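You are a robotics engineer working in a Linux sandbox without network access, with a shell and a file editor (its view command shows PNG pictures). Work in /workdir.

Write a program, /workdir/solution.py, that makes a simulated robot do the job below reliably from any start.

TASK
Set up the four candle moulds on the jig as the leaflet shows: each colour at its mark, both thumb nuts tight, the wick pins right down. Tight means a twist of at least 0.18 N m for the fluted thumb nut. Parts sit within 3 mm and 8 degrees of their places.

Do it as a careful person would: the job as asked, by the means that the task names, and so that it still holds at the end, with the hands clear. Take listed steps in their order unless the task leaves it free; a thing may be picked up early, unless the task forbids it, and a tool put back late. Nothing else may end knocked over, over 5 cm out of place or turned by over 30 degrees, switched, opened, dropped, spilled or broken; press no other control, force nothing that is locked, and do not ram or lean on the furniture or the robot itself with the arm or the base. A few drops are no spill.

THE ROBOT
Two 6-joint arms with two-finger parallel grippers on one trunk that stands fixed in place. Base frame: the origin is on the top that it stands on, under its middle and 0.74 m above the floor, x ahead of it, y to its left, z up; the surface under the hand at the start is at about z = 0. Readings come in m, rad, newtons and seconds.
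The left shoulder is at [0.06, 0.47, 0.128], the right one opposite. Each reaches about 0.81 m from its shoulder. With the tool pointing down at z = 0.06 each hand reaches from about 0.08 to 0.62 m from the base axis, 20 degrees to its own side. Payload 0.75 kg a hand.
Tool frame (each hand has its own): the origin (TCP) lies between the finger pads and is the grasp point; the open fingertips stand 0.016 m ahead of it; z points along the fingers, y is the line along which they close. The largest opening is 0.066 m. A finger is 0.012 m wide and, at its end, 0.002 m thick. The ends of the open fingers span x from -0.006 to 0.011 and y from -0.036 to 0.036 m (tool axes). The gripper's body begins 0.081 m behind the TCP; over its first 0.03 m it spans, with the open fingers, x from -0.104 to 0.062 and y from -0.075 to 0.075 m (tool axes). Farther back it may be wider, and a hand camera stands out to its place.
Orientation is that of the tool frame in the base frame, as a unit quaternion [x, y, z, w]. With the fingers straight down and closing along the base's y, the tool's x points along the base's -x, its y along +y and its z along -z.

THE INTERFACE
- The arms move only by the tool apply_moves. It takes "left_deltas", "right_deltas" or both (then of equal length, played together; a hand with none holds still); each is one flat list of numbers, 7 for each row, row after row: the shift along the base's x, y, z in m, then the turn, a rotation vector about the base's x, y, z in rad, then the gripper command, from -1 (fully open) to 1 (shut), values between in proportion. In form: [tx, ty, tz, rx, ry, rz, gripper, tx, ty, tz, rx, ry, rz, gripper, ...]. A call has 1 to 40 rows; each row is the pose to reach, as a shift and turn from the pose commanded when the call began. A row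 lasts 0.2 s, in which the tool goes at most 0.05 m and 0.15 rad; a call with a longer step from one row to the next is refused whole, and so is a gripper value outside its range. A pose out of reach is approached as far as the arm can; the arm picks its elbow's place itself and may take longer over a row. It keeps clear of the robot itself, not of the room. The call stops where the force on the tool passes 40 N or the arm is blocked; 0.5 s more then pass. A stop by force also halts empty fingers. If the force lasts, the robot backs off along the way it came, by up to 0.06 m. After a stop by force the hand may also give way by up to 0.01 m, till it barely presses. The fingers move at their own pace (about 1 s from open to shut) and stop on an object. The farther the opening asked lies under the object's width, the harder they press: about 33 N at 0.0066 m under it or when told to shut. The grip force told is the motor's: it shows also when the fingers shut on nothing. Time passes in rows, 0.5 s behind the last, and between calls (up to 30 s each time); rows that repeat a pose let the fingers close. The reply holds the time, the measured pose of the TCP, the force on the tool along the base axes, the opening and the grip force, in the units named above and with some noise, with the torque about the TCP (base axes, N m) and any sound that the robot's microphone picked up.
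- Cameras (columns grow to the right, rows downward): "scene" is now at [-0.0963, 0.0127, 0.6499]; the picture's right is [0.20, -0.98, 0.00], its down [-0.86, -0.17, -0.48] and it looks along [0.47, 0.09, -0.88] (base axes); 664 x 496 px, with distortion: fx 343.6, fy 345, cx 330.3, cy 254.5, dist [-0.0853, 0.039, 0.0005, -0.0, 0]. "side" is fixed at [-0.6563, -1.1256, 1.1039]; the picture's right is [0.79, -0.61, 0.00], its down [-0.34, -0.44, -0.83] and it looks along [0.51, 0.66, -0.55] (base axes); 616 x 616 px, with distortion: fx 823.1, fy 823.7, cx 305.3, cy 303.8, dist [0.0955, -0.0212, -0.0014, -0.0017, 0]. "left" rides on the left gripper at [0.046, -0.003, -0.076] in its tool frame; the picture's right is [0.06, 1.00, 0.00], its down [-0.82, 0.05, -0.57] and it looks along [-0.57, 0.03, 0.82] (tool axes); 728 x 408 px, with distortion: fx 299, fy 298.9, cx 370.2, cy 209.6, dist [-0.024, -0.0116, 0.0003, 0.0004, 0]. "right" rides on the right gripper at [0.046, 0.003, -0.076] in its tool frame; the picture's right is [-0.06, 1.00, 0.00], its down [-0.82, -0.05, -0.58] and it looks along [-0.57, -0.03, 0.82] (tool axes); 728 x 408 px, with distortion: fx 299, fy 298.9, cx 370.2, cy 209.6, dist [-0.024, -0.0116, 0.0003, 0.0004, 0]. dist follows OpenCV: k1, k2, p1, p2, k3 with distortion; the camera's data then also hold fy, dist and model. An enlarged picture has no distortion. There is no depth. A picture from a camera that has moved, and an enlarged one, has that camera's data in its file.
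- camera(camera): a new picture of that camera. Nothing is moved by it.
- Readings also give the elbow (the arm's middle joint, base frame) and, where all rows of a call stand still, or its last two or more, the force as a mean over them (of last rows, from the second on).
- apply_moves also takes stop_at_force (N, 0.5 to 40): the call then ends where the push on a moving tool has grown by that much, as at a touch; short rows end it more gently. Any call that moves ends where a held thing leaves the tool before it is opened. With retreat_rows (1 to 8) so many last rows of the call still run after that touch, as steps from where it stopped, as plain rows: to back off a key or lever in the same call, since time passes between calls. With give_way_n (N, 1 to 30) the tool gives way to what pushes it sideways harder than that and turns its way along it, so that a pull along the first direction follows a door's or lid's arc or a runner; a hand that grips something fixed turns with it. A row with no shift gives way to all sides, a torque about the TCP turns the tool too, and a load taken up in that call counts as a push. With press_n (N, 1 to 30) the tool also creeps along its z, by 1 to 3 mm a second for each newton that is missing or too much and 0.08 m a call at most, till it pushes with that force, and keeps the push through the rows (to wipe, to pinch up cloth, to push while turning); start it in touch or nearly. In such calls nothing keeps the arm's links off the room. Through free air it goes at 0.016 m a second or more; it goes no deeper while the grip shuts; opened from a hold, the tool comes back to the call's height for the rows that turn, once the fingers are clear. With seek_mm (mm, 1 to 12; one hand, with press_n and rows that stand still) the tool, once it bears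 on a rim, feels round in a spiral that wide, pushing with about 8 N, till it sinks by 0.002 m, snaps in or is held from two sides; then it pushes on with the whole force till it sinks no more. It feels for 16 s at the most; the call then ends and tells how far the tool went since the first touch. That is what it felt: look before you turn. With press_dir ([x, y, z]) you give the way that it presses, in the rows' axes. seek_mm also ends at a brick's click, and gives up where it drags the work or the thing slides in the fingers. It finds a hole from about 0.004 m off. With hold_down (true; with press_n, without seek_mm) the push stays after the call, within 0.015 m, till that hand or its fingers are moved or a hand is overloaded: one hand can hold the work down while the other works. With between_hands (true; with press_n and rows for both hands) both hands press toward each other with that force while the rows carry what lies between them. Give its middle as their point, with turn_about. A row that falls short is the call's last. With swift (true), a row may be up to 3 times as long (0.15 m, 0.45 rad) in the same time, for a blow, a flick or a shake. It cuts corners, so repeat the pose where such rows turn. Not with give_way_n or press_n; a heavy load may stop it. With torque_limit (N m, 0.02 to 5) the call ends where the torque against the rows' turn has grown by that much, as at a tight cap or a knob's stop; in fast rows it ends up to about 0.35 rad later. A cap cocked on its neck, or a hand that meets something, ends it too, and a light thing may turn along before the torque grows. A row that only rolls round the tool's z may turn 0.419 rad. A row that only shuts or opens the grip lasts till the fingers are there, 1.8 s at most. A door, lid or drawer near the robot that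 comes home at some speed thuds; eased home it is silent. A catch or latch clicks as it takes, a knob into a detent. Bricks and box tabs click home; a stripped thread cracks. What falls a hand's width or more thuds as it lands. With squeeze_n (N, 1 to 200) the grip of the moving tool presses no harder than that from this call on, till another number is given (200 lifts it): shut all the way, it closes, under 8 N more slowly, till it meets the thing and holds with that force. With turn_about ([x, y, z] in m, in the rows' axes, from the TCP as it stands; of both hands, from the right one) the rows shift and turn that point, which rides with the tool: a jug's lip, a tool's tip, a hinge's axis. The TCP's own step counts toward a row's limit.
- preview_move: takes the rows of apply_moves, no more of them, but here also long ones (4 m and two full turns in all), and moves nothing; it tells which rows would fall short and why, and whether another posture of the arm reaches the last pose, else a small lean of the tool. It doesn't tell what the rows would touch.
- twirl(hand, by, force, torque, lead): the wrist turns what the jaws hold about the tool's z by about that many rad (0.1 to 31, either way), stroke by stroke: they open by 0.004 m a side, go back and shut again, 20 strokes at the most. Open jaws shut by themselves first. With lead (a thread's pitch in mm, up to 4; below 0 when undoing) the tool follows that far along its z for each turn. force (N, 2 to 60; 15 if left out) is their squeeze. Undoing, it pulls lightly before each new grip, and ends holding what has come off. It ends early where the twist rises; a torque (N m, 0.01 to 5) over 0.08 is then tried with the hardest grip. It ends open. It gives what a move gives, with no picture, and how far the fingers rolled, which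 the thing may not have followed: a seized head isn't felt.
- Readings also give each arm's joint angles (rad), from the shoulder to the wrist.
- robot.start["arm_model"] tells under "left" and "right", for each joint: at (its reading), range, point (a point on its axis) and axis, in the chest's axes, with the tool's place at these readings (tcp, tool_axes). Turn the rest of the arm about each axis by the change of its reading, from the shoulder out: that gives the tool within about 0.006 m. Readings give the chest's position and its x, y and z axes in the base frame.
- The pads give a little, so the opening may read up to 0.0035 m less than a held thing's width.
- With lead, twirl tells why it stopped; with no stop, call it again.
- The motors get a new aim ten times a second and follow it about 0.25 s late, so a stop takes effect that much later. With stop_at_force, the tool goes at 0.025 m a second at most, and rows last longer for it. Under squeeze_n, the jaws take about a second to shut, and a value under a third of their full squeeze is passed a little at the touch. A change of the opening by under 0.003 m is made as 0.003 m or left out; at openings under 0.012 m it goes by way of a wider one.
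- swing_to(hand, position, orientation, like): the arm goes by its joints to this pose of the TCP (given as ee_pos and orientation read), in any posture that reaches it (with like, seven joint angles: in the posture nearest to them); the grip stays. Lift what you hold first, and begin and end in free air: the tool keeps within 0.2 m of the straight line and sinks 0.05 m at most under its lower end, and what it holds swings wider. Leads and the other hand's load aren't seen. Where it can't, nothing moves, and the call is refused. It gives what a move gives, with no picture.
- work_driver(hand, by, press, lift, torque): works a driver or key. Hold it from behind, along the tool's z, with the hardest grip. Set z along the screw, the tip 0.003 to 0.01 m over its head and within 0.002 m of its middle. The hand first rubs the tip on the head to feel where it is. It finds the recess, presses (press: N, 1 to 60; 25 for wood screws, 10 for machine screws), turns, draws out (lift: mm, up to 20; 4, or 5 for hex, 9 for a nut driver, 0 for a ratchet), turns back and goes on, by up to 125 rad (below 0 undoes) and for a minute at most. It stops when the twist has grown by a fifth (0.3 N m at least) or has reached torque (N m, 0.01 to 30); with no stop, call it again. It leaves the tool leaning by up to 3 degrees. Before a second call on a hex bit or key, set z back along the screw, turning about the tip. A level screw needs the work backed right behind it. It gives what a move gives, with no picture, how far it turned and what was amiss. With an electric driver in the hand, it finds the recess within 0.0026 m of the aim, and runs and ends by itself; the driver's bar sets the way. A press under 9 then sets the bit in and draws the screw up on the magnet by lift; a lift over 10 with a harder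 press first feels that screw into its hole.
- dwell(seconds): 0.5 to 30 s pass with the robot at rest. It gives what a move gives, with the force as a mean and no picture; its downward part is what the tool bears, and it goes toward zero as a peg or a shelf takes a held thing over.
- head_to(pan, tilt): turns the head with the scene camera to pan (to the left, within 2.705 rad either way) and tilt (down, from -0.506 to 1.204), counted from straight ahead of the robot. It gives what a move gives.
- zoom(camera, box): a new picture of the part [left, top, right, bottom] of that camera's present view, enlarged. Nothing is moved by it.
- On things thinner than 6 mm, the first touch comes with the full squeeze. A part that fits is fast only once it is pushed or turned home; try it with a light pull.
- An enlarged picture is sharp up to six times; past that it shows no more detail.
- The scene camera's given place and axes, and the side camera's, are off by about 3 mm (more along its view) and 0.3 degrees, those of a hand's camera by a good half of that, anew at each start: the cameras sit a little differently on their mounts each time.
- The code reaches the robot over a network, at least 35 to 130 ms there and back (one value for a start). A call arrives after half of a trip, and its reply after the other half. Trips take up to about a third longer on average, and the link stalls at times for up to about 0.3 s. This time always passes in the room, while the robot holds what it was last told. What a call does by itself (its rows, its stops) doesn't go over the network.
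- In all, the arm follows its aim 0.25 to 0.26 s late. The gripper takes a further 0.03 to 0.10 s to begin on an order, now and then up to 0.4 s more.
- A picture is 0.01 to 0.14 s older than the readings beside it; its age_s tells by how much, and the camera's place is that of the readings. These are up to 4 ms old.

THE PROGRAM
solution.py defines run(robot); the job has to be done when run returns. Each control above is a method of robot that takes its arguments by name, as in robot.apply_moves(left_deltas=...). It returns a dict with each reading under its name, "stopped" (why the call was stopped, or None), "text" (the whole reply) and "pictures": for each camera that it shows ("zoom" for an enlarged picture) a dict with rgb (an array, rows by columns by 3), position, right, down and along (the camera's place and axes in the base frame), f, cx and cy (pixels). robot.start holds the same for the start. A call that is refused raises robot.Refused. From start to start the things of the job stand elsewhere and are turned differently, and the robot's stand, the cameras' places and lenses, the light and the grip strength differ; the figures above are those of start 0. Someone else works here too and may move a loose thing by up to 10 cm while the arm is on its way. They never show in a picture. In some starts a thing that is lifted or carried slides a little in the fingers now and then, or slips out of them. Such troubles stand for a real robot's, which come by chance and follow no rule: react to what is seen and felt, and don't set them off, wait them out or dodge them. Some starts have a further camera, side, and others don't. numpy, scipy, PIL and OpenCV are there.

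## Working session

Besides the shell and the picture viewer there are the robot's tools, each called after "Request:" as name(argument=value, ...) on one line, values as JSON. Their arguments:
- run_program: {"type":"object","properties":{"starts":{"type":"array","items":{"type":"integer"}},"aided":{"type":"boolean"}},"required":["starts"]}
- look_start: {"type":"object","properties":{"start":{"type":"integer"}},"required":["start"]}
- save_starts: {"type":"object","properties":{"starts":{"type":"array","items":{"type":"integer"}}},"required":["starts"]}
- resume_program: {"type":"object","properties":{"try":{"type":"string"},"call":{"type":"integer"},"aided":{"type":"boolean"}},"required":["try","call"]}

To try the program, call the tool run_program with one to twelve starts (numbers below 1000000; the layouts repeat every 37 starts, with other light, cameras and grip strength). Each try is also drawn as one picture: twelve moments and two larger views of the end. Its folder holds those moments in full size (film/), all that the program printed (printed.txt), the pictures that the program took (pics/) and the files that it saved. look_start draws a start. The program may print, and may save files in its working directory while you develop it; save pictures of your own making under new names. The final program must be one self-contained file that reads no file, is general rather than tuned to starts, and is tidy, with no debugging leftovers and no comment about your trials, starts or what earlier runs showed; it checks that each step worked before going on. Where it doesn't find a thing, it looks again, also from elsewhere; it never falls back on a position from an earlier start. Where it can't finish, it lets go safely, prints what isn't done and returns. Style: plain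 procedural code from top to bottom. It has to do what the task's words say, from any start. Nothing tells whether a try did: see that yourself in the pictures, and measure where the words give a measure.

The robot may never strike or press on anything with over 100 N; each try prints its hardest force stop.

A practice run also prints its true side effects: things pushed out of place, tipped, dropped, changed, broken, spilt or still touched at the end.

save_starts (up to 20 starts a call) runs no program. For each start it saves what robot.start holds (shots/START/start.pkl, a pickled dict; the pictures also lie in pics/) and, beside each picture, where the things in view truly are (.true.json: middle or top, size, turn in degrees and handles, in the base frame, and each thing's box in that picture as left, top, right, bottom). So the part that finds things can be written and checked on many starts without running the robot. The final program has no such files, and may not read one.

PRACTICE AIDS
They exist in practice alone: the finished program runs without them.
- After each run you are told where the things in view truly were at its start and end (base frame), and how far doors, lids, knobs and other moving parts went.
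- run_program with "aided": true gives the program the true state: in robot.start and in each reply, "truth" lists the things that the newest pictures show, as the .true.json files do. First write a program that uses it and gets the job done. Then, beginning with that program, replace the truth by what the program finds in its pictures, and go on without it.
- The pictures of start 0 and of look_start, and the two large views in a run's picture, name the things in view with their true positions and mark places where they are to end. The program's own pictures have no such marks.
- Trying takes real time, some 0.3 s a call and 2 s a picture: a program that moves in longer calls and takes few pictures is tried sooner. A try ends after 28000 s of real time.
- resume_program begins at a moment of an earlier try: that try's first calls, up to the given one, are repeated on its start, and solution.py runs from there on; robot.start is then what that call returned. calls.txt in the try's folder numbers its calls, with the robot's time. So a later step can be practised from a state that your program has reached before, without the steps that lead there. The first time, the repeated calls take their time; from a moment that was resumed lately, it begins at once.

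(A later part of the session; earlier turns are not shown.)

```bash
cd /workdir; cat src/f_hand.py src/g_find.py
```

```text
# ---------------------------------------------------------------- the hands and their cameras

TIP = 16 * MM


def add_hull(model, points):
    planes = np.unique(np.round(ConvexHull(np.array(points) * MM).equations, 6), axis=0)
    model["solids"].append((planes * [1, 1, 1, -1], None))
    model["corners"] += [np.array(p) * MM for p in points if p[2] < 0]


@functools.cache
def hand_model(opening):
    """The gripper in the tool frame (opening in mm): its bulk, and the edges of the fingers that its camera sees."""
    model, half = dict(new_model(), corners=[]), opening / 2
    for s in (-1, 1):
        add_line(model, (8.2, s * (half + 2.6), 15.9), (15.6, s * (half + 17.3), -20))
        add_line(model, (8.2, s * (half + 0.1), 15.9), (-1.5, s * (half + 0.1), 15.9))
        add_line(model, (-1.5, s * (half + 0.1), 15.9), (-19, s * (half + 4.8), -35))
        add_hull(model, [(x, s * (half + y), z) for xs, ys, z in (
            ((-4, 9), (-0.4, 3), 16.5), ((-14, 17), (2, 19), -20), ((-27, 28), (4, 28), -54), ((-25, 25), (2, 28), -81))
            for x in xs for y in ys])
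    for xs, ys, zs in (((-27, 23), (-76, 76), (-112, -80)), ((20, 60), (-11, 11), (-98, -79)),
                       ((-112, -58), (-23, 23), (-145, -92)), ((-60, 30), (-30, 30), (-230, -108))):
        add_hull(model, [(x, y, z) for x in xs for y in ys for z in zs])
    return model


def hand_body(hand, pose=None):
    return hand_model(round(arms[hand]["width"] / MM)), tool_pose(hand) if pose is None else pose


def snap(hand):
    """A picture of the hand's camera, placed by what is known of the arm."""
    view = make_view(cell["robot"].camera(camera=hand)["pictures"][hand])
    view["pose"] = tool_pose(hand) @ arms[hand]["eye"]
    return view


def find_fingers(hand, views):
    """Finds how the camera sits on the hand, from where it sees the open fingers."""
    fingers, eye = dict(hand_model(66), solids=[]), arms[hand]["eye"]
    brightest = np.max([view["rgb"].max(2) for view in views], 0)
    view = dict(views[0], pose=eye, cache={}, rgb=np.repeat(np.clip(brightest, 30, 160)[..., None], 3, 2))
    motion, share, _ = fit_edges([view], [(fingers, np.eye(4))], [2 * MM] * 3 + [0.003] * 3, pivot=eye[:3, 3],
                                 reaches=(24, 16, 8, 4, 2))
    if share > 0.6:
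        arms[hand]["eye"] = inverse(motion) @ eye
    return share > 0.6


def arm_doubt(hand):
    """The covariance of the tool's pose; what was learnt locally fades as the arm moves on."""
    arm = arms[hand]
    keep = np.exp(-length((arm["q"] - arm["looked at"]) * [1, 1, 1, 0.5, 0.5, 0.3]) / 0.4 - 0.02)
    scale = np.r_[np.ones(len(ERROR_DOUBT) - 6), [keep] * 6]
    arm["doubt"] = arm["doubt"] * np.outer(scale, scale) + np.diag(ERROR_DOUBT ** 2 * (1 - scale ** 2))
    arm["error"], arm["looked at"] = arm["error"] * scale, arm["q"].copy()
    B = error_basis(hand, arm["q"])
    return B @ arm["doubt"] @ B.T


def learn_pose(hand, motion, prior, cov):
    """Takes in a fit that had to move the room by this motion: in truth the tool is off by its inverse."""
    arm, B = arms[hand], error_basis(hand, arms[hand]["q"])
    before = tool_pose(hand)
    gain = arm["doubt"] @ B.T @ np.linalg.inv(prior)
    step = gain @ gap(inverse(motion) @ before, before)
    arm["error"] = arm["error"] + step
    arm["doubt"] = arm["doubt"] - gain @ (prior - cov) @ gain.T
    arm["error"][-6:] += gap(nudged(before, B @ step), tool_pose(hand))


def turned_onto(view, bodies, others, reach, rolls):
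    """The motion about the camera that lays the bodies' edges best on the picture's, by search."""
    eye, axes, best = view["pose"][:3, 3], view["pose"][:3, :3], (-1, np.eye(4))
    for roll in rolls:
        motion = nudged(np.eye(4), np.r_[0, 0, 0, roll * axes[:, 2]], eye)
        _, pixels, normals, _ = edges_in_view(view, [(model, motion @ pose) for model, pose in bodies], others)
        if len(pixels) > 20:
            shift, score = best_shift(view, pixels, normals, reach, 2.0)
            a, b = (axes @ np.r_[(pixels.mean(0) + s - view["centre"]) / view["f"], 1] for s in (0, shift))
            if score > best[0]:
                best = score, nudged(motion, np.r_[0, 0, 0, np.cross(a / length(a), b / length(b))], eye)
    return best[1]


def take_bearings(hand, view, bodies, others):
    """Corrects what is known of the arm from things of known place in its picture; tells how well they fitted."""
    prior, tool = arm_doubt(hand), tool_pose(hand)
    view["pose"] = tool @ arms[hand]["eye"]
    others = others + [hand_body(hand)]
    rough = np.sqrt(np.trace(prior[3:, 3:])) > 1.5 * DEG
    best = (0, None, None)
    for reach in (44,) if rough else (0, 20):
        guess = turned_onto(view, bodies, others, reach, np.arange(-6, 7, 2) * DEG * rough if rough else [0]) if reach else np.eye(4)
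        motion, share, cov = fit_edges([view], [(model, guess @ pose) for model, pose in bodies], prior, others, tool[:3, 3],
                                       (16, 12, 8, 6, 4, 2, 2) if rough else (8, 6, 4, 2, 2), inverse(guess))
        best = max(best, (share, motion @ guess, cov), key=lambda fit: fit[0])
        if share > 0.6:
            break
    if best[0] > 0.45:
        learn_pose(hand, best[1], prior, best[2])
        view["pose"] = tool_pose(hand) @ arms[hand]["eye"]
    return best[0]


# ---------------------------------------------------------------- finding things in a picture

JIG = jig_model()
HUE = {"bar": "steel", "nut": "brass", "pin": "black"}
SPAN = {"seal": 54 * MM, "tube": 48 * MM, "cap": 48 * MM, "bar": 26 * MM, "nut": 30 * MM, "pin": 18 * MM, "jig": 90 * MM}


def ramp(x, zero, one):
    return np.clip((x - zero) / (one - zero), 0, 1)


def wood_of(view):
    """The table's colour in a picture (logarithms), which all other colours are measured from."""
    c = np.log(view["rgb"][::4, ::4].reshape(-1, 3) + 12)
    red, blue = c[:, 0] - c[:, 1], c[:, 2] - c[:, 1]
    wooden = (red > 0) & (red < 0.3) & (blue < -0.13) & (blue > -0.6) & (c[:, 1] > 4.6)
    return np.median(c[wooden], 0) if wooden.sum() > 100 else np.log([222, 200, 156])


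def likeness(view, hue):
    """For each pixel, how well it has one of the kit's colours (0 to 1)."""
    if "tint" not in view["cache"]:
        c = np.log(cv2.GaussianBlur(view["rgb"], (0, 0), 0.8) + 12) - np.float32(view.setdefault("wood", wood_of(view)))
        view["cache"]["tint"] = c[..., 0] - c[..., 1], c[..., 2] - c[..., 1], c.mean(2)
    red, blue, light = view["cache"]["tint"]
    if hue == "pink":
        return ramp(blue, 0.05, 0.15) * ramp(red, -0.01, 0.05) * ramp(blue - 1.2 * red, 0.3, 0.18) * ramp(light, -1.5, -1.1)
    if hue == "purple":
        return ramp(blue - 1.2 * red, 0.1, 0.22) * ramp(red, -0.01, 0.05) * ramp(light, -1.5, -1.1)
    if hue == "teal":
        return ramp(red, -0.11, -0.18) * ramp(blue, -0.08, 0.02)
    if hue == "deep teal":
        return ramp(red, -0.25, -0.45) * ramp(blue, -0.15, 0.0)
    if hue == "yellow":
        return ramp(-blue - 2 * red, 0.03, 0.15) * ramp(blue, -0.03, -0.1)
    if hue == "brass":
        return ramp(blue, -0.3, -0.5) * ramp(red, 0.1, 0.2)
    if hue == "steel":
        return ramp(blue, 0.04, 0.14) * ramp(np.abs(red + 0.42 * blue), 0.14, 0.08) * ramp(light, -1.4, -1.1)
    if hue == "black":
        return ramp(light, -0.6, -0.9) * ramp(blue, -0.25, -0.1) * ramp(np.abs(red), 0.3, 0.2)
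    return ramp(np.abs(red - 0.02), 0.16, 0.1) * ramp(blue, 0.17, 0.12) * ramp(blue, -0.4, -0.3)


def level_map(view, image, centre, radius, z, cell_size):
    """An image laid on the level z around a centre, and the place of each of its cells."""
    steps = np.arange(-radius, radius + cell_size / 2, cell_size)
    grid = np.stack(np.meshgrid(centre[0] + steps, centre[1] + steps, [z], indexing="ij"), -1)[:, :, 0]
    pixels = project(view, grid)
    return sample(image, pixels) * in_frame(view, pixels, 0), grid


def likely_places(view, hue, span, centre, radius, z, count, others):
    """The middles of the best patches of a colour and of a size, leaving out those that the other bodies make."""
    flat, grid = level_map(view, likeness(view, hue), centre, radius + span, z, 3 * MM)
    eye = view["pose"][:3, 3]
    behind = eye + (grid[flat > 0.1] - eye) * (eye[2] + 2 * MM) / (eye[2] - z)
    flat[flat > 0.1] *= unhidden(eye, behind, others)
    size = span / (3 * MM)
    contrast = cv2.GaussianBlur(flat, (0, 0), 0.4 * size) - 0.8 * cv2.GaussianBlur(flat, (0, 0), 0.9 * size)
    peaks = (contrast >= cv2.dilate(contrast, np.ones((int(size / 2) | 1,) * 2))) & (contrast > 0.03)
    peaks &= length(grid[..., :2] - centre[:2]) < radius
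    return grid[peaks][np.argsort(-contrast[peaks])[:count]]


def patch_of(view, point, radius, grain=MM):
    """The part of a picture around a point, resampled so that a pixel there is about one grain."""
    scale = carry(inverse(view["pose"]), point)[2] / view["f"][0] / grain
    half = int(radius / grain)
    offset = half - scale * project(view, point)
    source = view["rgb"] if scale > 0.6 else cv2.blur(view["rgb"], (int(1 / scale + 0.5),) * 2)
    rgb = cv2.warpAffine(source, np.c_[np.eye(2) * scale, offset], (2 * half + 1,) * 2, borderMode=cv2.BORDER_REPLICATE)
    return dict(view, rgb=rgb, f=view["f"] * scale, centre=view["centre"] * scale + offset, cache={},
                wood=view.setdefault("wood", wood_of(view)))


def covered(view, bodies, stride=2):
    """Which pixels of a picture the bodies cover."""
    height, width = view["rgb"].shape[:2]
    pixels = np.stack(np.meshgrid(np.arange(0, width, stride), np.arange(0, height, stride)), -1)
    hidden = ~unhidden(view["pose"][:3, 3], onto_level(view, pixels, -2 * MM), bodies).reshape(pixels.shape[:2])
    return cv2.warpAffine(hidden.astype(np.float32), np.eye(2, 3) * stride, (width, height), borderMode=cv2.BORDER_REPLICATE)


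def colour_stencil(view, model, pose, free=1.0):
    """Weights that are positive on a body's image and negative on a seam around it."""
    inside = covered(view, [(model, pose)])
    seam = (cv2.dilate(inside, np.ones((11, 11))) - cv2.dilate(inside, np.ones((3, 3)))) * free
    return inside * free / max((inside * free).sum(), 0.4 * inside.sum(), 1) - 0.6 * seam / max(seam.sum(), 1)


def slid_onto(patch, hue, model, pose, z, reach):
    """The body shifted over the level z to where its colour and its edges match best, and how well they do."""
    _, pixels, normals, _ = edges_in_view(patch, [(model, pose)])
    stencil = np.zeros(patch["rgb"].shape, np.float32)
    stencil[..., 0] = colour_stencil(patch, model, pose)
    doubled = np.c_[normals[:, 0] ** 2 - normals[:, 1] ** 2, 2 * normals[:, 0] * normals[:, 1]]
    np.add.at(stencil[..., 1:], tuple(np.rint(pixels[:, ::-1]).astype(int).T), 1.5 * doubled / max(len(pixels), 20))
    image = np.dstack([likeness(patch, hue), edge_energy(patch, 1.3)]).astype(np.float32)
    score = cv2.matchTemplate(image, stencil[reach:-reach, reach:-reach], cv2.TM_CCORR)
    shift = np.array(np.unravel_index(score.argmax(), score.shape))[::-1] - reach
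    middle = np.array(patch["rgb"].shape[:2]) // 2
    a, b = onto_level(patch, [middle, middle + shift], z)
    return score.max(), shifted(pose, b - a)


def middle_of(model, pose):
    return carry(pose, (model["points"].min(0) + model["points"].max(0)) / 2)


def radius_of(model):
    return length(np.ptp(model["points"], axis=0)) / 2


def colour_match(view, hue, model, pose, others):
    """How well a body's image has its colour and its surroundings have not, where other bodies do not hide them."""
    middle, radius = middle_of(model, pose), radius_of(model)
    patch, eye = patch_of(view, middle, radius + 10 * MM, max(MM, radius / 60)), view["pose"][:3, 3]
    nearer = [(m, p) for m, p in others if length(p[:3, 3] - eye) < length(pose[:3, 3] - eye) and m is not JIG]
    return float((likeness(patch, hue) * colour_stencil(patch, model, pose, 1 - covered(patch, nearer, 3))).sum())


def spot(view, kind, hue, model, stances, centre, radius, others=(), loose=(1.5 * MM, 0.5 * DEG), count=6):
    """The places within a radius where a thing may be, in one of the stances, as (score, pose), best first.

    loose tells how far its height and its lean may differ from the stance's.
    """
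    z = np.mean([middle_of(model, stance)[2] for stance in stances])
    grain = max(MM, radius_of(model) / 70)
    guesses, found = [], []
    for place in [np.r_[centre[:2], z], *likely_places(view, hue, SPAN[kind], centre, radius, z, count, others)]:
        reach = int((8 * MM + 0.35 * radius_of(model)) / grain)
        patch = patch_of(view, place, radius_of(model) + (reach + 5) * grain, grain)
        starts = [shifted(stance, (place - middle_of(model, stance)) * [1, 1, 0]) for stance in stances]
        guesses.append(max((slid_onto(patch, hue, model, pose, z, reach) for pose in starts), key=lambda guess: guess[0]))
    for rough, pose in sorted(guesses, key=lambda guess: -guess[0]):
        middle = middle_of(model, pose)
        if rough > 0.35 and len(found) < 5 and all(length(middle_of(model, other) - middle) > 4 * MM for _, other in found):
            coarse = 2.5 * grain * view["f"][0] / length(middle - view["pose"][:3, 3])
            motion, share, _ = fit_edges([view], [(model, pose)], [4 * MM, 4 * MM, loose[0], loose[1], loose[1], 8 * DEG], others,
                                         middle, (max(4, 1.5 * coarse), max(3, coarse), 3, 2, 2))
            found.append((share * max(colour_match(view, hue, model, motion @ pose, others), 0) ** 0.5, motion @ pose))
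    return sorted(found, key=lambda fit: -fit[0])


def period_of(part):
    """The least turn about its axis that leaves a part the same; nothing for a round one."""
    sides = {"bar": 2, "nut": 12, "pin": 0}.get(part["kind"], SIDES.get(part["colour"]))
    return 2 * np.pi / sides if sides else 0.0


def like(part, pose, model_pose):
    """Of the poses in which a part looks the same as in this one, that which is nearest to the model pose."""
    turn, period = yaw_of(inverse(pose) @ model_pose), period_of(part)
    return spun(pose, turn - wrap(turn, period) if period else turn)


def flipped(part, pose):
    """The part upside down in the same space."""
    return pose @ make_pose([0, 0, HEIGHT[part["kind"]] * MM], np.diag([1.0, -1, -1]))


def resting(part, pose, point):
    """The pose shifted so that the part rests on a level with its middle over a point of that level."""
    middle, lowest = middle_of(part["model"], pose), carry(pose, part["model"]["points"])[:, 2].min()
    return shifted(pose, point - np.r_[middle[:2], lowest - 0.4 * MM])


def turned_stances(stance, period, step):
    return [make_pose([0, 0, 0], rot_z(yaw)) @ stance for yaw in np.linspace(0, period, max(1, round(period / step)), False)]


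def upright_stances(part):
    """A part standing on the table, or a pin in the rack."""
    foot = PIN_FOOT * MM if part["kind"] == "pin" else 0.0
    return turned_stances(make_pose([0, 0, foot]), period_of(part), (9 if part["kind"] == "bar" else 15) * DEG)


def lying_stances(part):
    """A tube on its side."""
    return turned_stances(make_pose([0, 0, (BORE[part["colour"]] + 3.3) * MM], rot_y(90 * DEG)), np.pi, 12 * DEG)


def new_part(kind, colour=None):
    return {"kind": kind, "colour": colour, "name": f"{colour} {kind}" if colour else kind, "model": part_model(kind, colour),
            "hue": "deep teal" if colour == "teal" and kind != "tube" else HUE.get(kind, colour),
            "pose": None, "seat": None, "stopovers": 0, "mishaps": 0}


def spot_part(view, part, stances, centre, radius, others=(), **options):
    return spot(view, part["kind"], part["hue"], part["model"], stances, centre, radius, others, **options)


def big_things(view, beyond):
    """Points on the leaflet, the box, the tins and the walls: the feet of all that is large and not table."""
    strange = (1 - likeness(view, "wood")) * (1 - likeness(view, "black"))
    flat, grid = level_map(view, strange, np.array([beyond + 0.1, 0.1]), 0.9, 0.0, 4 * MM)
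    mask = cv2.morphologyEx((flat > 0.5).astype(np.uint8), cv2.MORPH_CLOSE, np.ones((3, 3)))
    mask = cv2.morphologyEx(mask, cv2.MORPH_OPEN, np.ones((3, 25)))
    mask = cv2.morphologyEx(mask, cv2.MORPH_CLOSE, np.ones((15, 3)))
    mask = cv2.morphologyEx(mask, cv2.MORPH_OPEN, np.ones((17, 25))) * (grid[..., 0] > beyond)
    feet = grid[(np.cumsum(mask, 0) == 1) & (mask > 0)][::2]
    return np.vstack([feet + [0.15 * z, 0, z] for z in np.arange(0.0, 0.26, 0.015)])
```

```bash
cd /workdir; cat src/h_survey.py src/i_plan.py
```

```text
# ---------------------------------------------------------------- the survey of the table

SURE, LIKELY = 0.55, 0.42
TABLE_REACH = 0.72

parts = []
places = []


def rack_model():
    model = new_model()
    add_prism(model, 4, (12, 85), 0, RACK_TOP)
    return model


RACK = rack_model()


def head_view(picture):
    view = make_view(picture)
    view["pose"] = view["read"] @ cell.get("head error", np.eye(4))
    return view


def panorama():
    """The head camera's whole view in three times the detail, put together from nine enlarged pictures."""
    plain = cell["plain"] = head_view(cell["robot"].camera(camera="scene")["pictures"]["scene"])
    height, width = plain["rgb"].shape[:2]
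    f, size = 3 * plain["f"][0], (3 * width, 3 * height)
    total, weight = np.zeros(size[::-1] + (3,), np.float32), np.full(size[::-1], 1e-6, np.float32)
    for left in np.linspace(0, 0.64 * width, 3):
        for top in np.linspace(0, 0.64 * height, 3):
            box = [int(left), int(top), int(left + 0.36 * width), int(top + 0.36 * height)]
            tile = head_view(cell["robot"].zoom(camera="scene", box=box)["pictures"]["zoom"])
            scale = f / tile["f"][0]
            warp = np.c_[np.eye(2) * scale, 3 * plain["centre"] - scale * tile["centre"]]
            rows, columns = (np.minimum(np.arange(n), np.arange(n)[::-1]) for n in tile["rgb"].shape[:2])
            fade = cv2.warpAffine(np.minimum.outer(rows, columns).astype(np.float32), warp, size)
            total += cv2.warpAffine(tile["rgb"], warp, size, borderMode=cv2.BORDER_REPLICATE) * fade[..., None]
            weight += fade
    return dict(plain, rgb=total / weight[..., None], f=np.array([f, f]), centre=3 * plain["centre"], dist=np.zeros(5), cache={})


def close_up(point, radius):
    """An enlarged picture from the head camera of what lies around a point."""
    plain = cell["plain"]
    size = np.array(plain["rgb"].shape[1::-1])
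    half = size * np.clip(radius * plain["f"][0] / length(point - plain["pose"][:3, 3]) / size[1], 1 / 12, 0.49)
    middle = np.clip(project(plain, point), half, size - half)
    box = np.r_[middle - half, middle + half].astype(int).tolist()
    return head_view(cell["robot"].zoom(camera="scene", box=box)["pictures"]["zoom"])


def find_jig(view):
    """Finds the jig, and from its standing level on the table how far the head camera is off."""
    stances = [make_pose([0, 0, 0], rot_z(yaw)) for yaw in np.arange(-24, 25, 6) * DEG]
    found = spot(view, "jig", "steel", JIG, stances, np.array([0.28, 0.0]), 0.4, loose=(4 * MM, 0.4 * DEG), count=8)
    if not found or found[0][0] < SURE:
        return False
    seen, along = found[0][1], view["pose"][:3, 2]
    cell["jig"] = make_pose(seen[:3, 3] - along * seen[2, 3] / along[2], rot_z(yaw_of(seen)))
    view["pose"] = cell["plain"]["pose"] = cell["jig"] @ inverse(seen) @ view["pose"]
    cell["head error"] = inverse(view["read"]) @ view["pose"]
    cell["big things"] = big_things(view, cell["jig"][0, 3] + 0.12)
    return True


def list_the_work():
    """The parts, and their places in the order of the leaflet."""
    for kind in SEAT_Z:
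        spots = [(None, y) for y in STUD_Y] if kind in ("bar", "nut") else STATION_Y.items()
        for colour, y in spots:
            part = new_part(kind, None if kind == "pin" else colour)
            name = f"{colour} {kind}" if colour else f"{'left' if y > 0 else 'right'} {kind}"
            pose = cell["jig"] @ make_pose([0, y * MM, SEAT_Z[kind] * MM], rot_z(90 * DEG))
            parts.append(part)
            places.append({"kind": kind, "colour": part["colour"], "name": name, "y": y, "pose": pose, "part": None})


def body_of(part):
    return part["model"], part["pose"]


def unseat(part):
    """Forgets where a part is."""
    if part["seat"]:
        part["seat"]["part"] = None
    part["seat"] = part["pose"] = None


def fixed_bodies():
    """The jig and what is seated on it."""
    return [(JIG, cell["jig"])] + [body_of(part) for part in parts if part["seat"]]


def loose_parts():
    held = [arm["holds"] for arm in arms.values()]
    return [part for part in parts if not part["seat"] and not any(part is other for other in held)]


def loose_bodies():
    """The rack and the parts that are known to lie about."""
    rack = [(RACK, cell["rack"])] if "rack" in cell else []
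    return rack + [body_of(part) for part in loose_parts() if part["pose"] is not None]


def all_bodies(but=None):
    return [body for body in fixed_bodies() + loose_bodies() if but is None or body[1] is not but["pose"]]


def near(bodies, point, radius):
    return [(model, pose) for model, pose in bodies if length((middle_of(model, pose) - point)[:2]) < radius + radius_of(model)]


def is_taken(part, pose):
    """Whether another part is already known to be there."""
    middle = middle_of(part["model"], pose)
    return any(length(middle_of(*body_of(other)) - middle) < 0.35 * (SPAN[part["kind"]] + SPAN[other["kind"]])
               for other in parts if other is not part and other["pose"] is not None and not other["seat"])


def levelled(part, pose, stance):
    """A pose that was fitted, put back on the stance's height and lean."""
    turned = make_pose([0, 0, 0], rot_z(yaw_of(pose @ inverse(stance)))) @ stance
    return shifted(turned, (middle_of(part["model"], pose) - middle_of(part["model"], turned)) * [1, 1, 0])


def sightings(view, part, centre, radius, others, odd):
    """Where a part may be in a picture, as (score, pose); odd says whether it may also have fallen over."""
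    others = near(others, centre, radius + 0.1)
    kinds = [upright_stances(part)] + ([lying_stances(part)] if odd and part["kind"] == "tube" else [])
    return [(score, levelled(part, pose, stances[0])) for stances in kinds
            for score, pose in spot_part(view, part, stances, centre, radius, others, count=6 if part["colour"] else 10)]


def recognise(view, wanted, centre, radius, others=()):
    """Gives each wanted part the place that matches it best: first the plain cases, then those half hidden or fallen."""
    for least, odd in ((SURE, False), (LIKELY, True)):
        missing, bodies = [part for part in wanted if part["pose"] is None], list(others) + fixed_bodies() + loose_bodies()
        found = {part["name"]: part for part in missing}
        found = {name: sightings(view, part, centre, radius, bodies, odd) for name, part in found.items()}
        for score, pose, part in sorted([(*fit, part) for part in missing for fit in found[part["name"]]], key=lambda fit: -fit[0]):
            if score > least and part["pose"] is None and not is_taken(part, pose):
                part["pose"] = pose


def find_rack():
    """The rack is under the row of pins."""
    feet = np.array([part["pose"][:2, 3] for part in parts if part["kind"] == "pin" and part["pose"] is not None])
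    if len(feet) > 1 and "rack" not in cell:
        along = np.linalg.svd(feet - feet.mean(0))[2][0]
        cell["rack"] = make_pose([*feet.mean(0), 0], rot_z(np.arctan2(along[0], -along[1])))


def look_round(pan, tilt):
    """Turns the head and takes in its whole view, placed by the jig where that is in sight."""
    take_readings(cell["robot"].head_to(pan=float(pan), tilt=float(tilt)))
    view = panorama()
    if "jig" in cell:
        motion, share, _ = fit_edges([view], fixed_bodies(), [2 * MM] * 3 + [0.2 * DEG] * 3, (), view["pose"][:3, 3], (8, 5, 3, 2))
        view["pose"] = inverse(motion) @ view["pose"] if share > 0.5 else view["pose"]
    return view


def check_seats(view):
    pass


def survey():
    """With both hands out of the way, finds the jig and the loose parts from the head camera.

    A part that has had two mishaps may lie anyhow, and is left to the hunt.
    """
    for hand in HANDS:
        park(hand)
    for pan in (np.arctan2(cell["jig"][1, 3], 0.75),) if "jig" in cell else (0.05, 0.5, -0.4):
        view = look_round(pan, 1.0)
        if "jig" in cell or find_jig(view):
            break
    else:
        raise Trouble("the jig is not to be found")
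    if not places:
        list_the_work()
    check_seats(view)
    for part in loose_parts():
        part["pose"] = None
    recognise(view, [part for part in loose_parts() if part["mishaps"] < 2], cell["jig"][:3, 3], TABLE_REACH)
    find_rack()
    cell["overview"] = view


# ---------------------------------------------------------------- choosing hand, grip and way

PINCH_Z = {"seal": 5.5, "tube": 56, "cap": 10, "bar": 5.5, "nut": 10.5, "pin": 100}
TIPS_Z = {"seal": 2.4, "tube": 42, "cap": 4.5, "bar": 1.2, "nut": 3, "pin": 92.5}
MOUTH_Z = {"seal": SPIGOT_TOP, "tube": SPIGOT_TOP, "cap": 94, "bar": STUD_TOP, "nut": STUD_TOP, "pin": 111}
TILTS = (0, 8, -8, 16, -16, 24, -24, 32, -32)
PIN_TILTS = (0, 8, -8, 16, -16, 24, -48, -56)
ODD_TILTS = tuple(sorted(range(-144, 145, 8), key=abs))
OVER_ALL = 0.16
TOO_COSTLY, HOPELESS = 45.0, 1000.0


def width_of(part):
    """What lies between the pads; a seal would squash, so it is taken by its wall."""
    wall = {"tube": 3.3, "cap": 4.9}.get(part["kind"])
    return MM * (2 * (BORE[part["colour"]] + wall) if wall else {"seal": 8, "bar": 20, "nut": 28.8, "pin": 17.6}[part["kind"]])


def offset_of(part):
    """How far from a part's axis the fingers meet."""
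    return (BORE[part["colour"]] + 4) * MM if part["kind"] == "seal" else 0.0


def hold_of(part, twist, tilt, cant, side):
    """A grip, as the tool's pose in the part's own frame, with the lowest corner of the fingertips at its proper height."""
    kind = part["kind"]
    R = attitude(twist + (0 if kind == "bar" else 90 * DEG), tilt, cant)
    room = (PINCH_Z[kind] - TIPS_Z[kind] - 7 * abs(np.sin(tilt))) * MM - (width_of(part) / 2 + 4 * MM) * abs(np.sin(cant))
    depth = np.clip(room / max(np.cos(tilt), 0.01), 4 * MM if abs(tilt) > 36 * DEG else -1, TIP)
    return make_pose([0, 0, PINCH_Z[kind] * MM] - R @ [1.5 * MM, side * offset_of(part), TIP - depth], R)


def styles_for(part, pose, onto_jig):
    """The twists (onto the corners), tilts, cants and sides that a part may be held with.

    A pin goes onto the jig only at tilts at which the hand's camera sees its point.
    """
    kind, odd = part["kind"], not stands(pose)
    tilts = PIN_TILTS if kind == "pin" and onto_jig else ODD_TILTS if odd and not onto_jig else TILTS
    cants = (0, 10, -10, 16, -16) if kind == "bar" and not onto_jig else (0,)
    twists = (0, 30) if odd and part["colour"] == "yellow" and kind != "seal" else (0,)
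    return [(twist * DEG, tilt * DEG, cant * DEG, side) for twist in twists for cant in cants for tilt in tilts
            for side in ((1, -1) if kind == "seal" else (0,))]


def look_alikes(part, pose):
    """The poses in which a part fills the same space."""
    ends = [pose, flipped(part, pose)] if part["kind"] in REVERSIBLE and pose[2, 2] < 0.8 else [pose]
    return [spun(end, spin) for end in ends for spin in np.arange(0, 2 * np.pi - 0.01, period_of(part) or 15 * DEG)]


def obstacles(but=None):
    """Points on everything that the hand must not touch."""
    ring = np.c_[np.cos(np.arange(0, 6.28, 0.1)), np.sin(np.arange(0, 6.28, 0.1)), np.zeros(63)]
    columns = [(np.zeros(3), 0.045, 0.04), (np.zeros(3), 0.025, 0.4)]
    columns += [(SHOULDER[hand] * [1, 1, 0], radius, top) for hand in HANDS for radius, top in ((0.105, 0.025), (0.075, 0.17))]
    points = [foot + ring * radius + [0, 0, z] for foot, radius, top in columns for z in np.arange(top, 0, -0.02)]
    bodies = all_bodies(but)
    return np.vstack(points + [cell["big things"]] + [outline(model, pose, np.array([0, 0, 1.0]))[0] for model, pose in bodies])


def around(points, pose):
    """The obstacles that matter for a grip on a part at a pose; the spigot that it sits on does not."""
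    distance = length(points[:, :2] - pose[:2, 3])
    at_station = any(length(place["pose"][:2, 3] - pose[:2, 3]) < 4 * MM for place in places)
    return points[(distance < 0.3) & ((distance > 0.032 * at_station) | (points[:, 2] > (SPIGOT_TOP + 1) * MM))]


def floor_at(points):
    """The height of the table, or of the jig's plate, under each point."""
    return PLATE_TOP * MM * (np.abs(carry(inverse(cell["jig"]), points)[..., :2]) < [0.046, 0.171]).all(-1)


def off_the_floor(tool, opening):
    """The tool drawn back along its fingers until their tips are clear of the floor."""
    tips = carry(tool, [[x * MM, side * (opening / 2 + 2 * MM), TIP] for x in (-4, 8.5) for side in (-1, 1)])
    lack = max((floor_at(tips) + 1.0 * MM - tips[:, 2]).max(), 0)
    return shifted(tool, tool[:3, 2] * lack / tool[2, 2])


def clearance(tool, opening, points):
    """How far the hand stays from the points, and all but its fingertips from the table."""
    model, local = hand_model(round(opening / MM)), carry(inverse(tool), points)
    local = local[(np.abs(local - [-0.025, 0, -0.1]) < [0.11, 0.1, 0.14]).all(1)]
    gaps = [(local @ planes[:, :3].T - planes[:, 3]).max(1).min() for planes, _ in model["solids"] if len(local)]
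    return min(gaps + [carry(tool, model["corners"])[:, 2].min(), 0.02])


def crowding(tool, width, points):
    """A cost for how near the hand comes to other things with a thing of that width, and the opening to come and go with."""
    poses, options = (tool, shifted(tool, [0, 0, 0.025]), shifted(tool, -0.03 * tool[:3, 2])), []
    for spare, price in ((12 * MM, 0), (7 * MM, 1.5)):
        room = min(clearance(pose, min(width + spare, FULL_OPEN), points) for pose in poses)
        options.append((price + 8 * ramp(room, 10 * MM, 0) ** 2 + 3 * max(0, -room / MM), min(width + spare, FULL_OPEN)))
        if room > 6 * MM:
            break
    return min(options)


def strain(hand, tool, rise, bound=HOPELESS):
    """A cost that grows as the tool slants, and as its pose, or the one above it, comes near the arm's limits."""
    slant = ((np.arcsin(tool[2, 0]) / (14 * DEG)) ** 2 + (np.arcsin(tool[2, 1]) / (7 * DEG)) ** 2) / 2
    if tool[2, 2] > -np.cos(63 * DEG) or abs(tool[2, 1]) > 0.55 or slant > bound or margin_of(backward(hand, tool)) < -0.25:
        return HOPELESS
    low, high = joints_for(hand, tool), joints_for(hand, shifted(tool, [0, 0, rise]))
    if min(margin_of(low), margin_of(high)) < 0:
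        return HOPELESS
    stretch = 6 * ramp(high[2], 1.2, LOWEST[2]) ** 2
    return slant + stretch + 3 * ramp(abs(low[5]), 2.7, HIGHEST[5]) + 0.1 * abs(low[5]) + abs(low[3])


def rise_at(part, pose):
    """How far a part has to go straight up to be clear of where it is."""
    if stands(pose) and pose[2, 3] > 10 * MM:
        return max(MOUTH_Z[part["kind"]] * MM - pose[2, 3], 5 * MM) + 12 * MM
    return RACK_TOP * MM + 5 * MM if stands(pose) and part["kind"] == "pin" else 0.025


def best_grip(hand, part, pose, hold, width, points, bound=HOPELESS):
    """The best way for a hand to have a part in this hold at a pose, or at one that looks the same."""
    best, rise, poses = {"cost": HOPELESS}, rise_at(part, pose), look_alikes(part, pose)
    for least, index in sorted((strain(hand, other @ hold, rise, bound), index) for index, other in enumerate(poses)):
        if least < min(bound, best["cost"], TOO_COSTLY):
            tool = off_the_floor(poses[index] @ hold, width + 7 * MM)
            drawn = length(tool[:3, 3] - (poses[index] @ hold)[:3, 3])
            depth = TIP - carry(inverse(tool) @ poses[index], [0, 0, PINCH_Z[part["kind"]] * MM])[2]
            cost, opening = crowding(tool, width, around(points, pose))
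            cost += least + 8 * np.clip(min(3 * MM - depth, drawn - 0.5 * MM) / MM, 0, None)
            if cost < min(best["cost"], TOO_COSTLY):
                best = {"cost": cost, "pose": poses[index], "tool": tool, "width": width, "opening": opening}
    return best


def best_leg(part, start, target, points, bound, takes):
    """The best way, if it costs less than the bound, for one hand to take a part from a pose to a target.

    takes keeps the grips at that pose from one target to the next.
    """
    best = {"cost": bound}
    for style in styles_for(part, start, "kind" in target):
        for hand in HANDS:
            width = width_of(part) / np.cos(style[0])
            if (hand, style) not in takes:
                takes[hand, style] = best_grip(hand, part, start, hold_of(part, *style), width, points, best["cost"])
            take = takes[hand, style]
            if take["cost"] < best["cost"]:
                hold = inverse(take["pose"]) @ take["tool"]
                put = best_grip(hand, part, target["pose"], hold, width, points, best["cost"] - take["cost"])
                if take["cost"] + put["cost"] < best["cost"]:
                    best = {"cost": take["cost"] + put["cost"], "part": part, "hand": hand, "take": take, "to": target}
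    return best


def free_spots(radius, points, middle=None):
    """Bare places on the table, those first that both hands reach best, or that are nearest to a middle."""
    grid = np.stack(np.meshgrid(np.arange(0.04, 0.56, 0.015), np.arange(-0.6, 0.6, 0.015), [0.0]), -1).reshape(-1, 3)
    room = cKDTree(points[points[:, 2] < 0.14][:, :2]).query(grid[:, :2])[0] - radius
    far = np.max([length((grid - SHOULDER[hand])[:, :2]) for hand in HANDS], 0) if middle is None else length((grid - middle)[:, :2])
    order, spots = np.argsort(far + 1.5 * np.maximum(0.045 - room, 0)), []
    for index in order[(room[order] > 0.014) & (floor_at(grid[order]) == 0)]:
        if len(spots) < 4 and all(length(grid[index] - other) > 0.04 for other in spots):
            spots.append(grid[index])
    return spots


def standing_stopovers(part, points, middle=None):
    """Bare places where a part can be stood to change hands or grips."""
    yaws = np.linspace(0, period_of(part), 3 if period_of(part) > 1 else 1, False)
    spots = [] if part["kind"] == "pin" else free_spots(length(part["model"]["points"][:, :2]).max(), points, middle)
    return [{"pose": make_pose(point, rot_z(yaw)), "rest": make_pose(point, rot_z(yaw)), "price": 0} for point in spots for yaw in yaws]


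def leaning_stopovers(part, points, middle=None):
    """Ways to put down a part that cannot be stood: a long one is laid on its side, a flat one tips onto its foot when let go."""
    long, stopovers = part["kind"] in ("tube", "pin"), []
    for point in free_spots(radius_of(part["model"]) + 10 * MM, points, middle):
        for lean in (90,) if long else (35, 55, 68, 78):
            for yaw in np.arange(0, 180 if part["kind"] == "tube" else 360, 45) * DEG:
                pose = resting(part, make_pose([0, 0, 0], rot_z(yaw) @ rot_y(lean * DEG) @ rot_z(90 * DEG)), point)
                stopovers.append({"pose": pose, "rest": pose if long else make_pose(point), "price": 8 if long else (lean / 20) ** 2})
    return stopovers


def plan_move(part, place):
    """The next move toward a place: straight there, or to a stopover if that is far better.

    A pin stops over in another mould, other parts on the table.
    """
    points, takes = obstacles(but=part), {}
    best = best_leg(part, part["pose"], place, points, HOPELESS, takes)
    detour = 5 + 10 * part["stopovers"]
    moulds = [other for other in places if other["kind"] == part["kind"] == "pin" and other["part"] is None and other is not place]
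    for worth, stopovers in ((2, lambda: moulds + standing_stopovers(part, points)), (40, lambda: leaning_stopovers(part, points))):
        onwards = {}
        for stopover in stopovers() if best["cost"] > detour + worth else []:
            extra, rest = detour + stopover.get("price", 0), stopover.get("rest", stopover["pose"])
            leg = best_leg(part, part["pose"], stopover, points, best["cost"] - extra, takes)
            if "hand" in leg:
                if rest.tobytes() not in onwards:
                    onwards[rest.tobytes()] = best_leg(part, rest, place, points, min(best["cost"] - extra, 2 * TOO_COSTLY), {})["cost"]
                cost = leg["cost"] + extra + onwards[rest.tobytes()]
                best = min(best, dict(leg, cost=cost), key=lambda move: move["cost"])
    return best


def next_move(kind):
    """The best move toward one of the empty places for a kind of part; a part that lies on the jig goes first.

    The pins go first to the moulds farthest from their rack, so that the nearer ones can serve as stopovers.
    """
    empty = [place for place in places if place["kind"] == kind and place["part"] is None]
    spare = [part for part in loose_parts() if part["kind"] == kind and part["pose"] is not None]
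    strays = [part for part in spare if floor_at(middle_of(*body_of(part))) > 0]
    if kind == "pin":
        order = sorted((place for place in places if place["kind"] == kind),
                       key=lambda place: -length(place["pose"][:2, 3] - cell.get("rack", np.eye(4))[:2, 3]))
        first = [place["part"] for place in order].index(None)
        empty, spare = [order[first]], [place["part"] for place in order[first:] if place["part"]] + spare
    best = {"cost": HOPELESS}
    for choice in (strays, spare):
        if best["cost"] > 100:
            for place in empty:
                for part in choice:
                    if part["colour"] == place["colour"] and best["cost"] > 4:
                        best = min(best, plan_move(part, place), key=lambda move: move["cost"])
    return best
```

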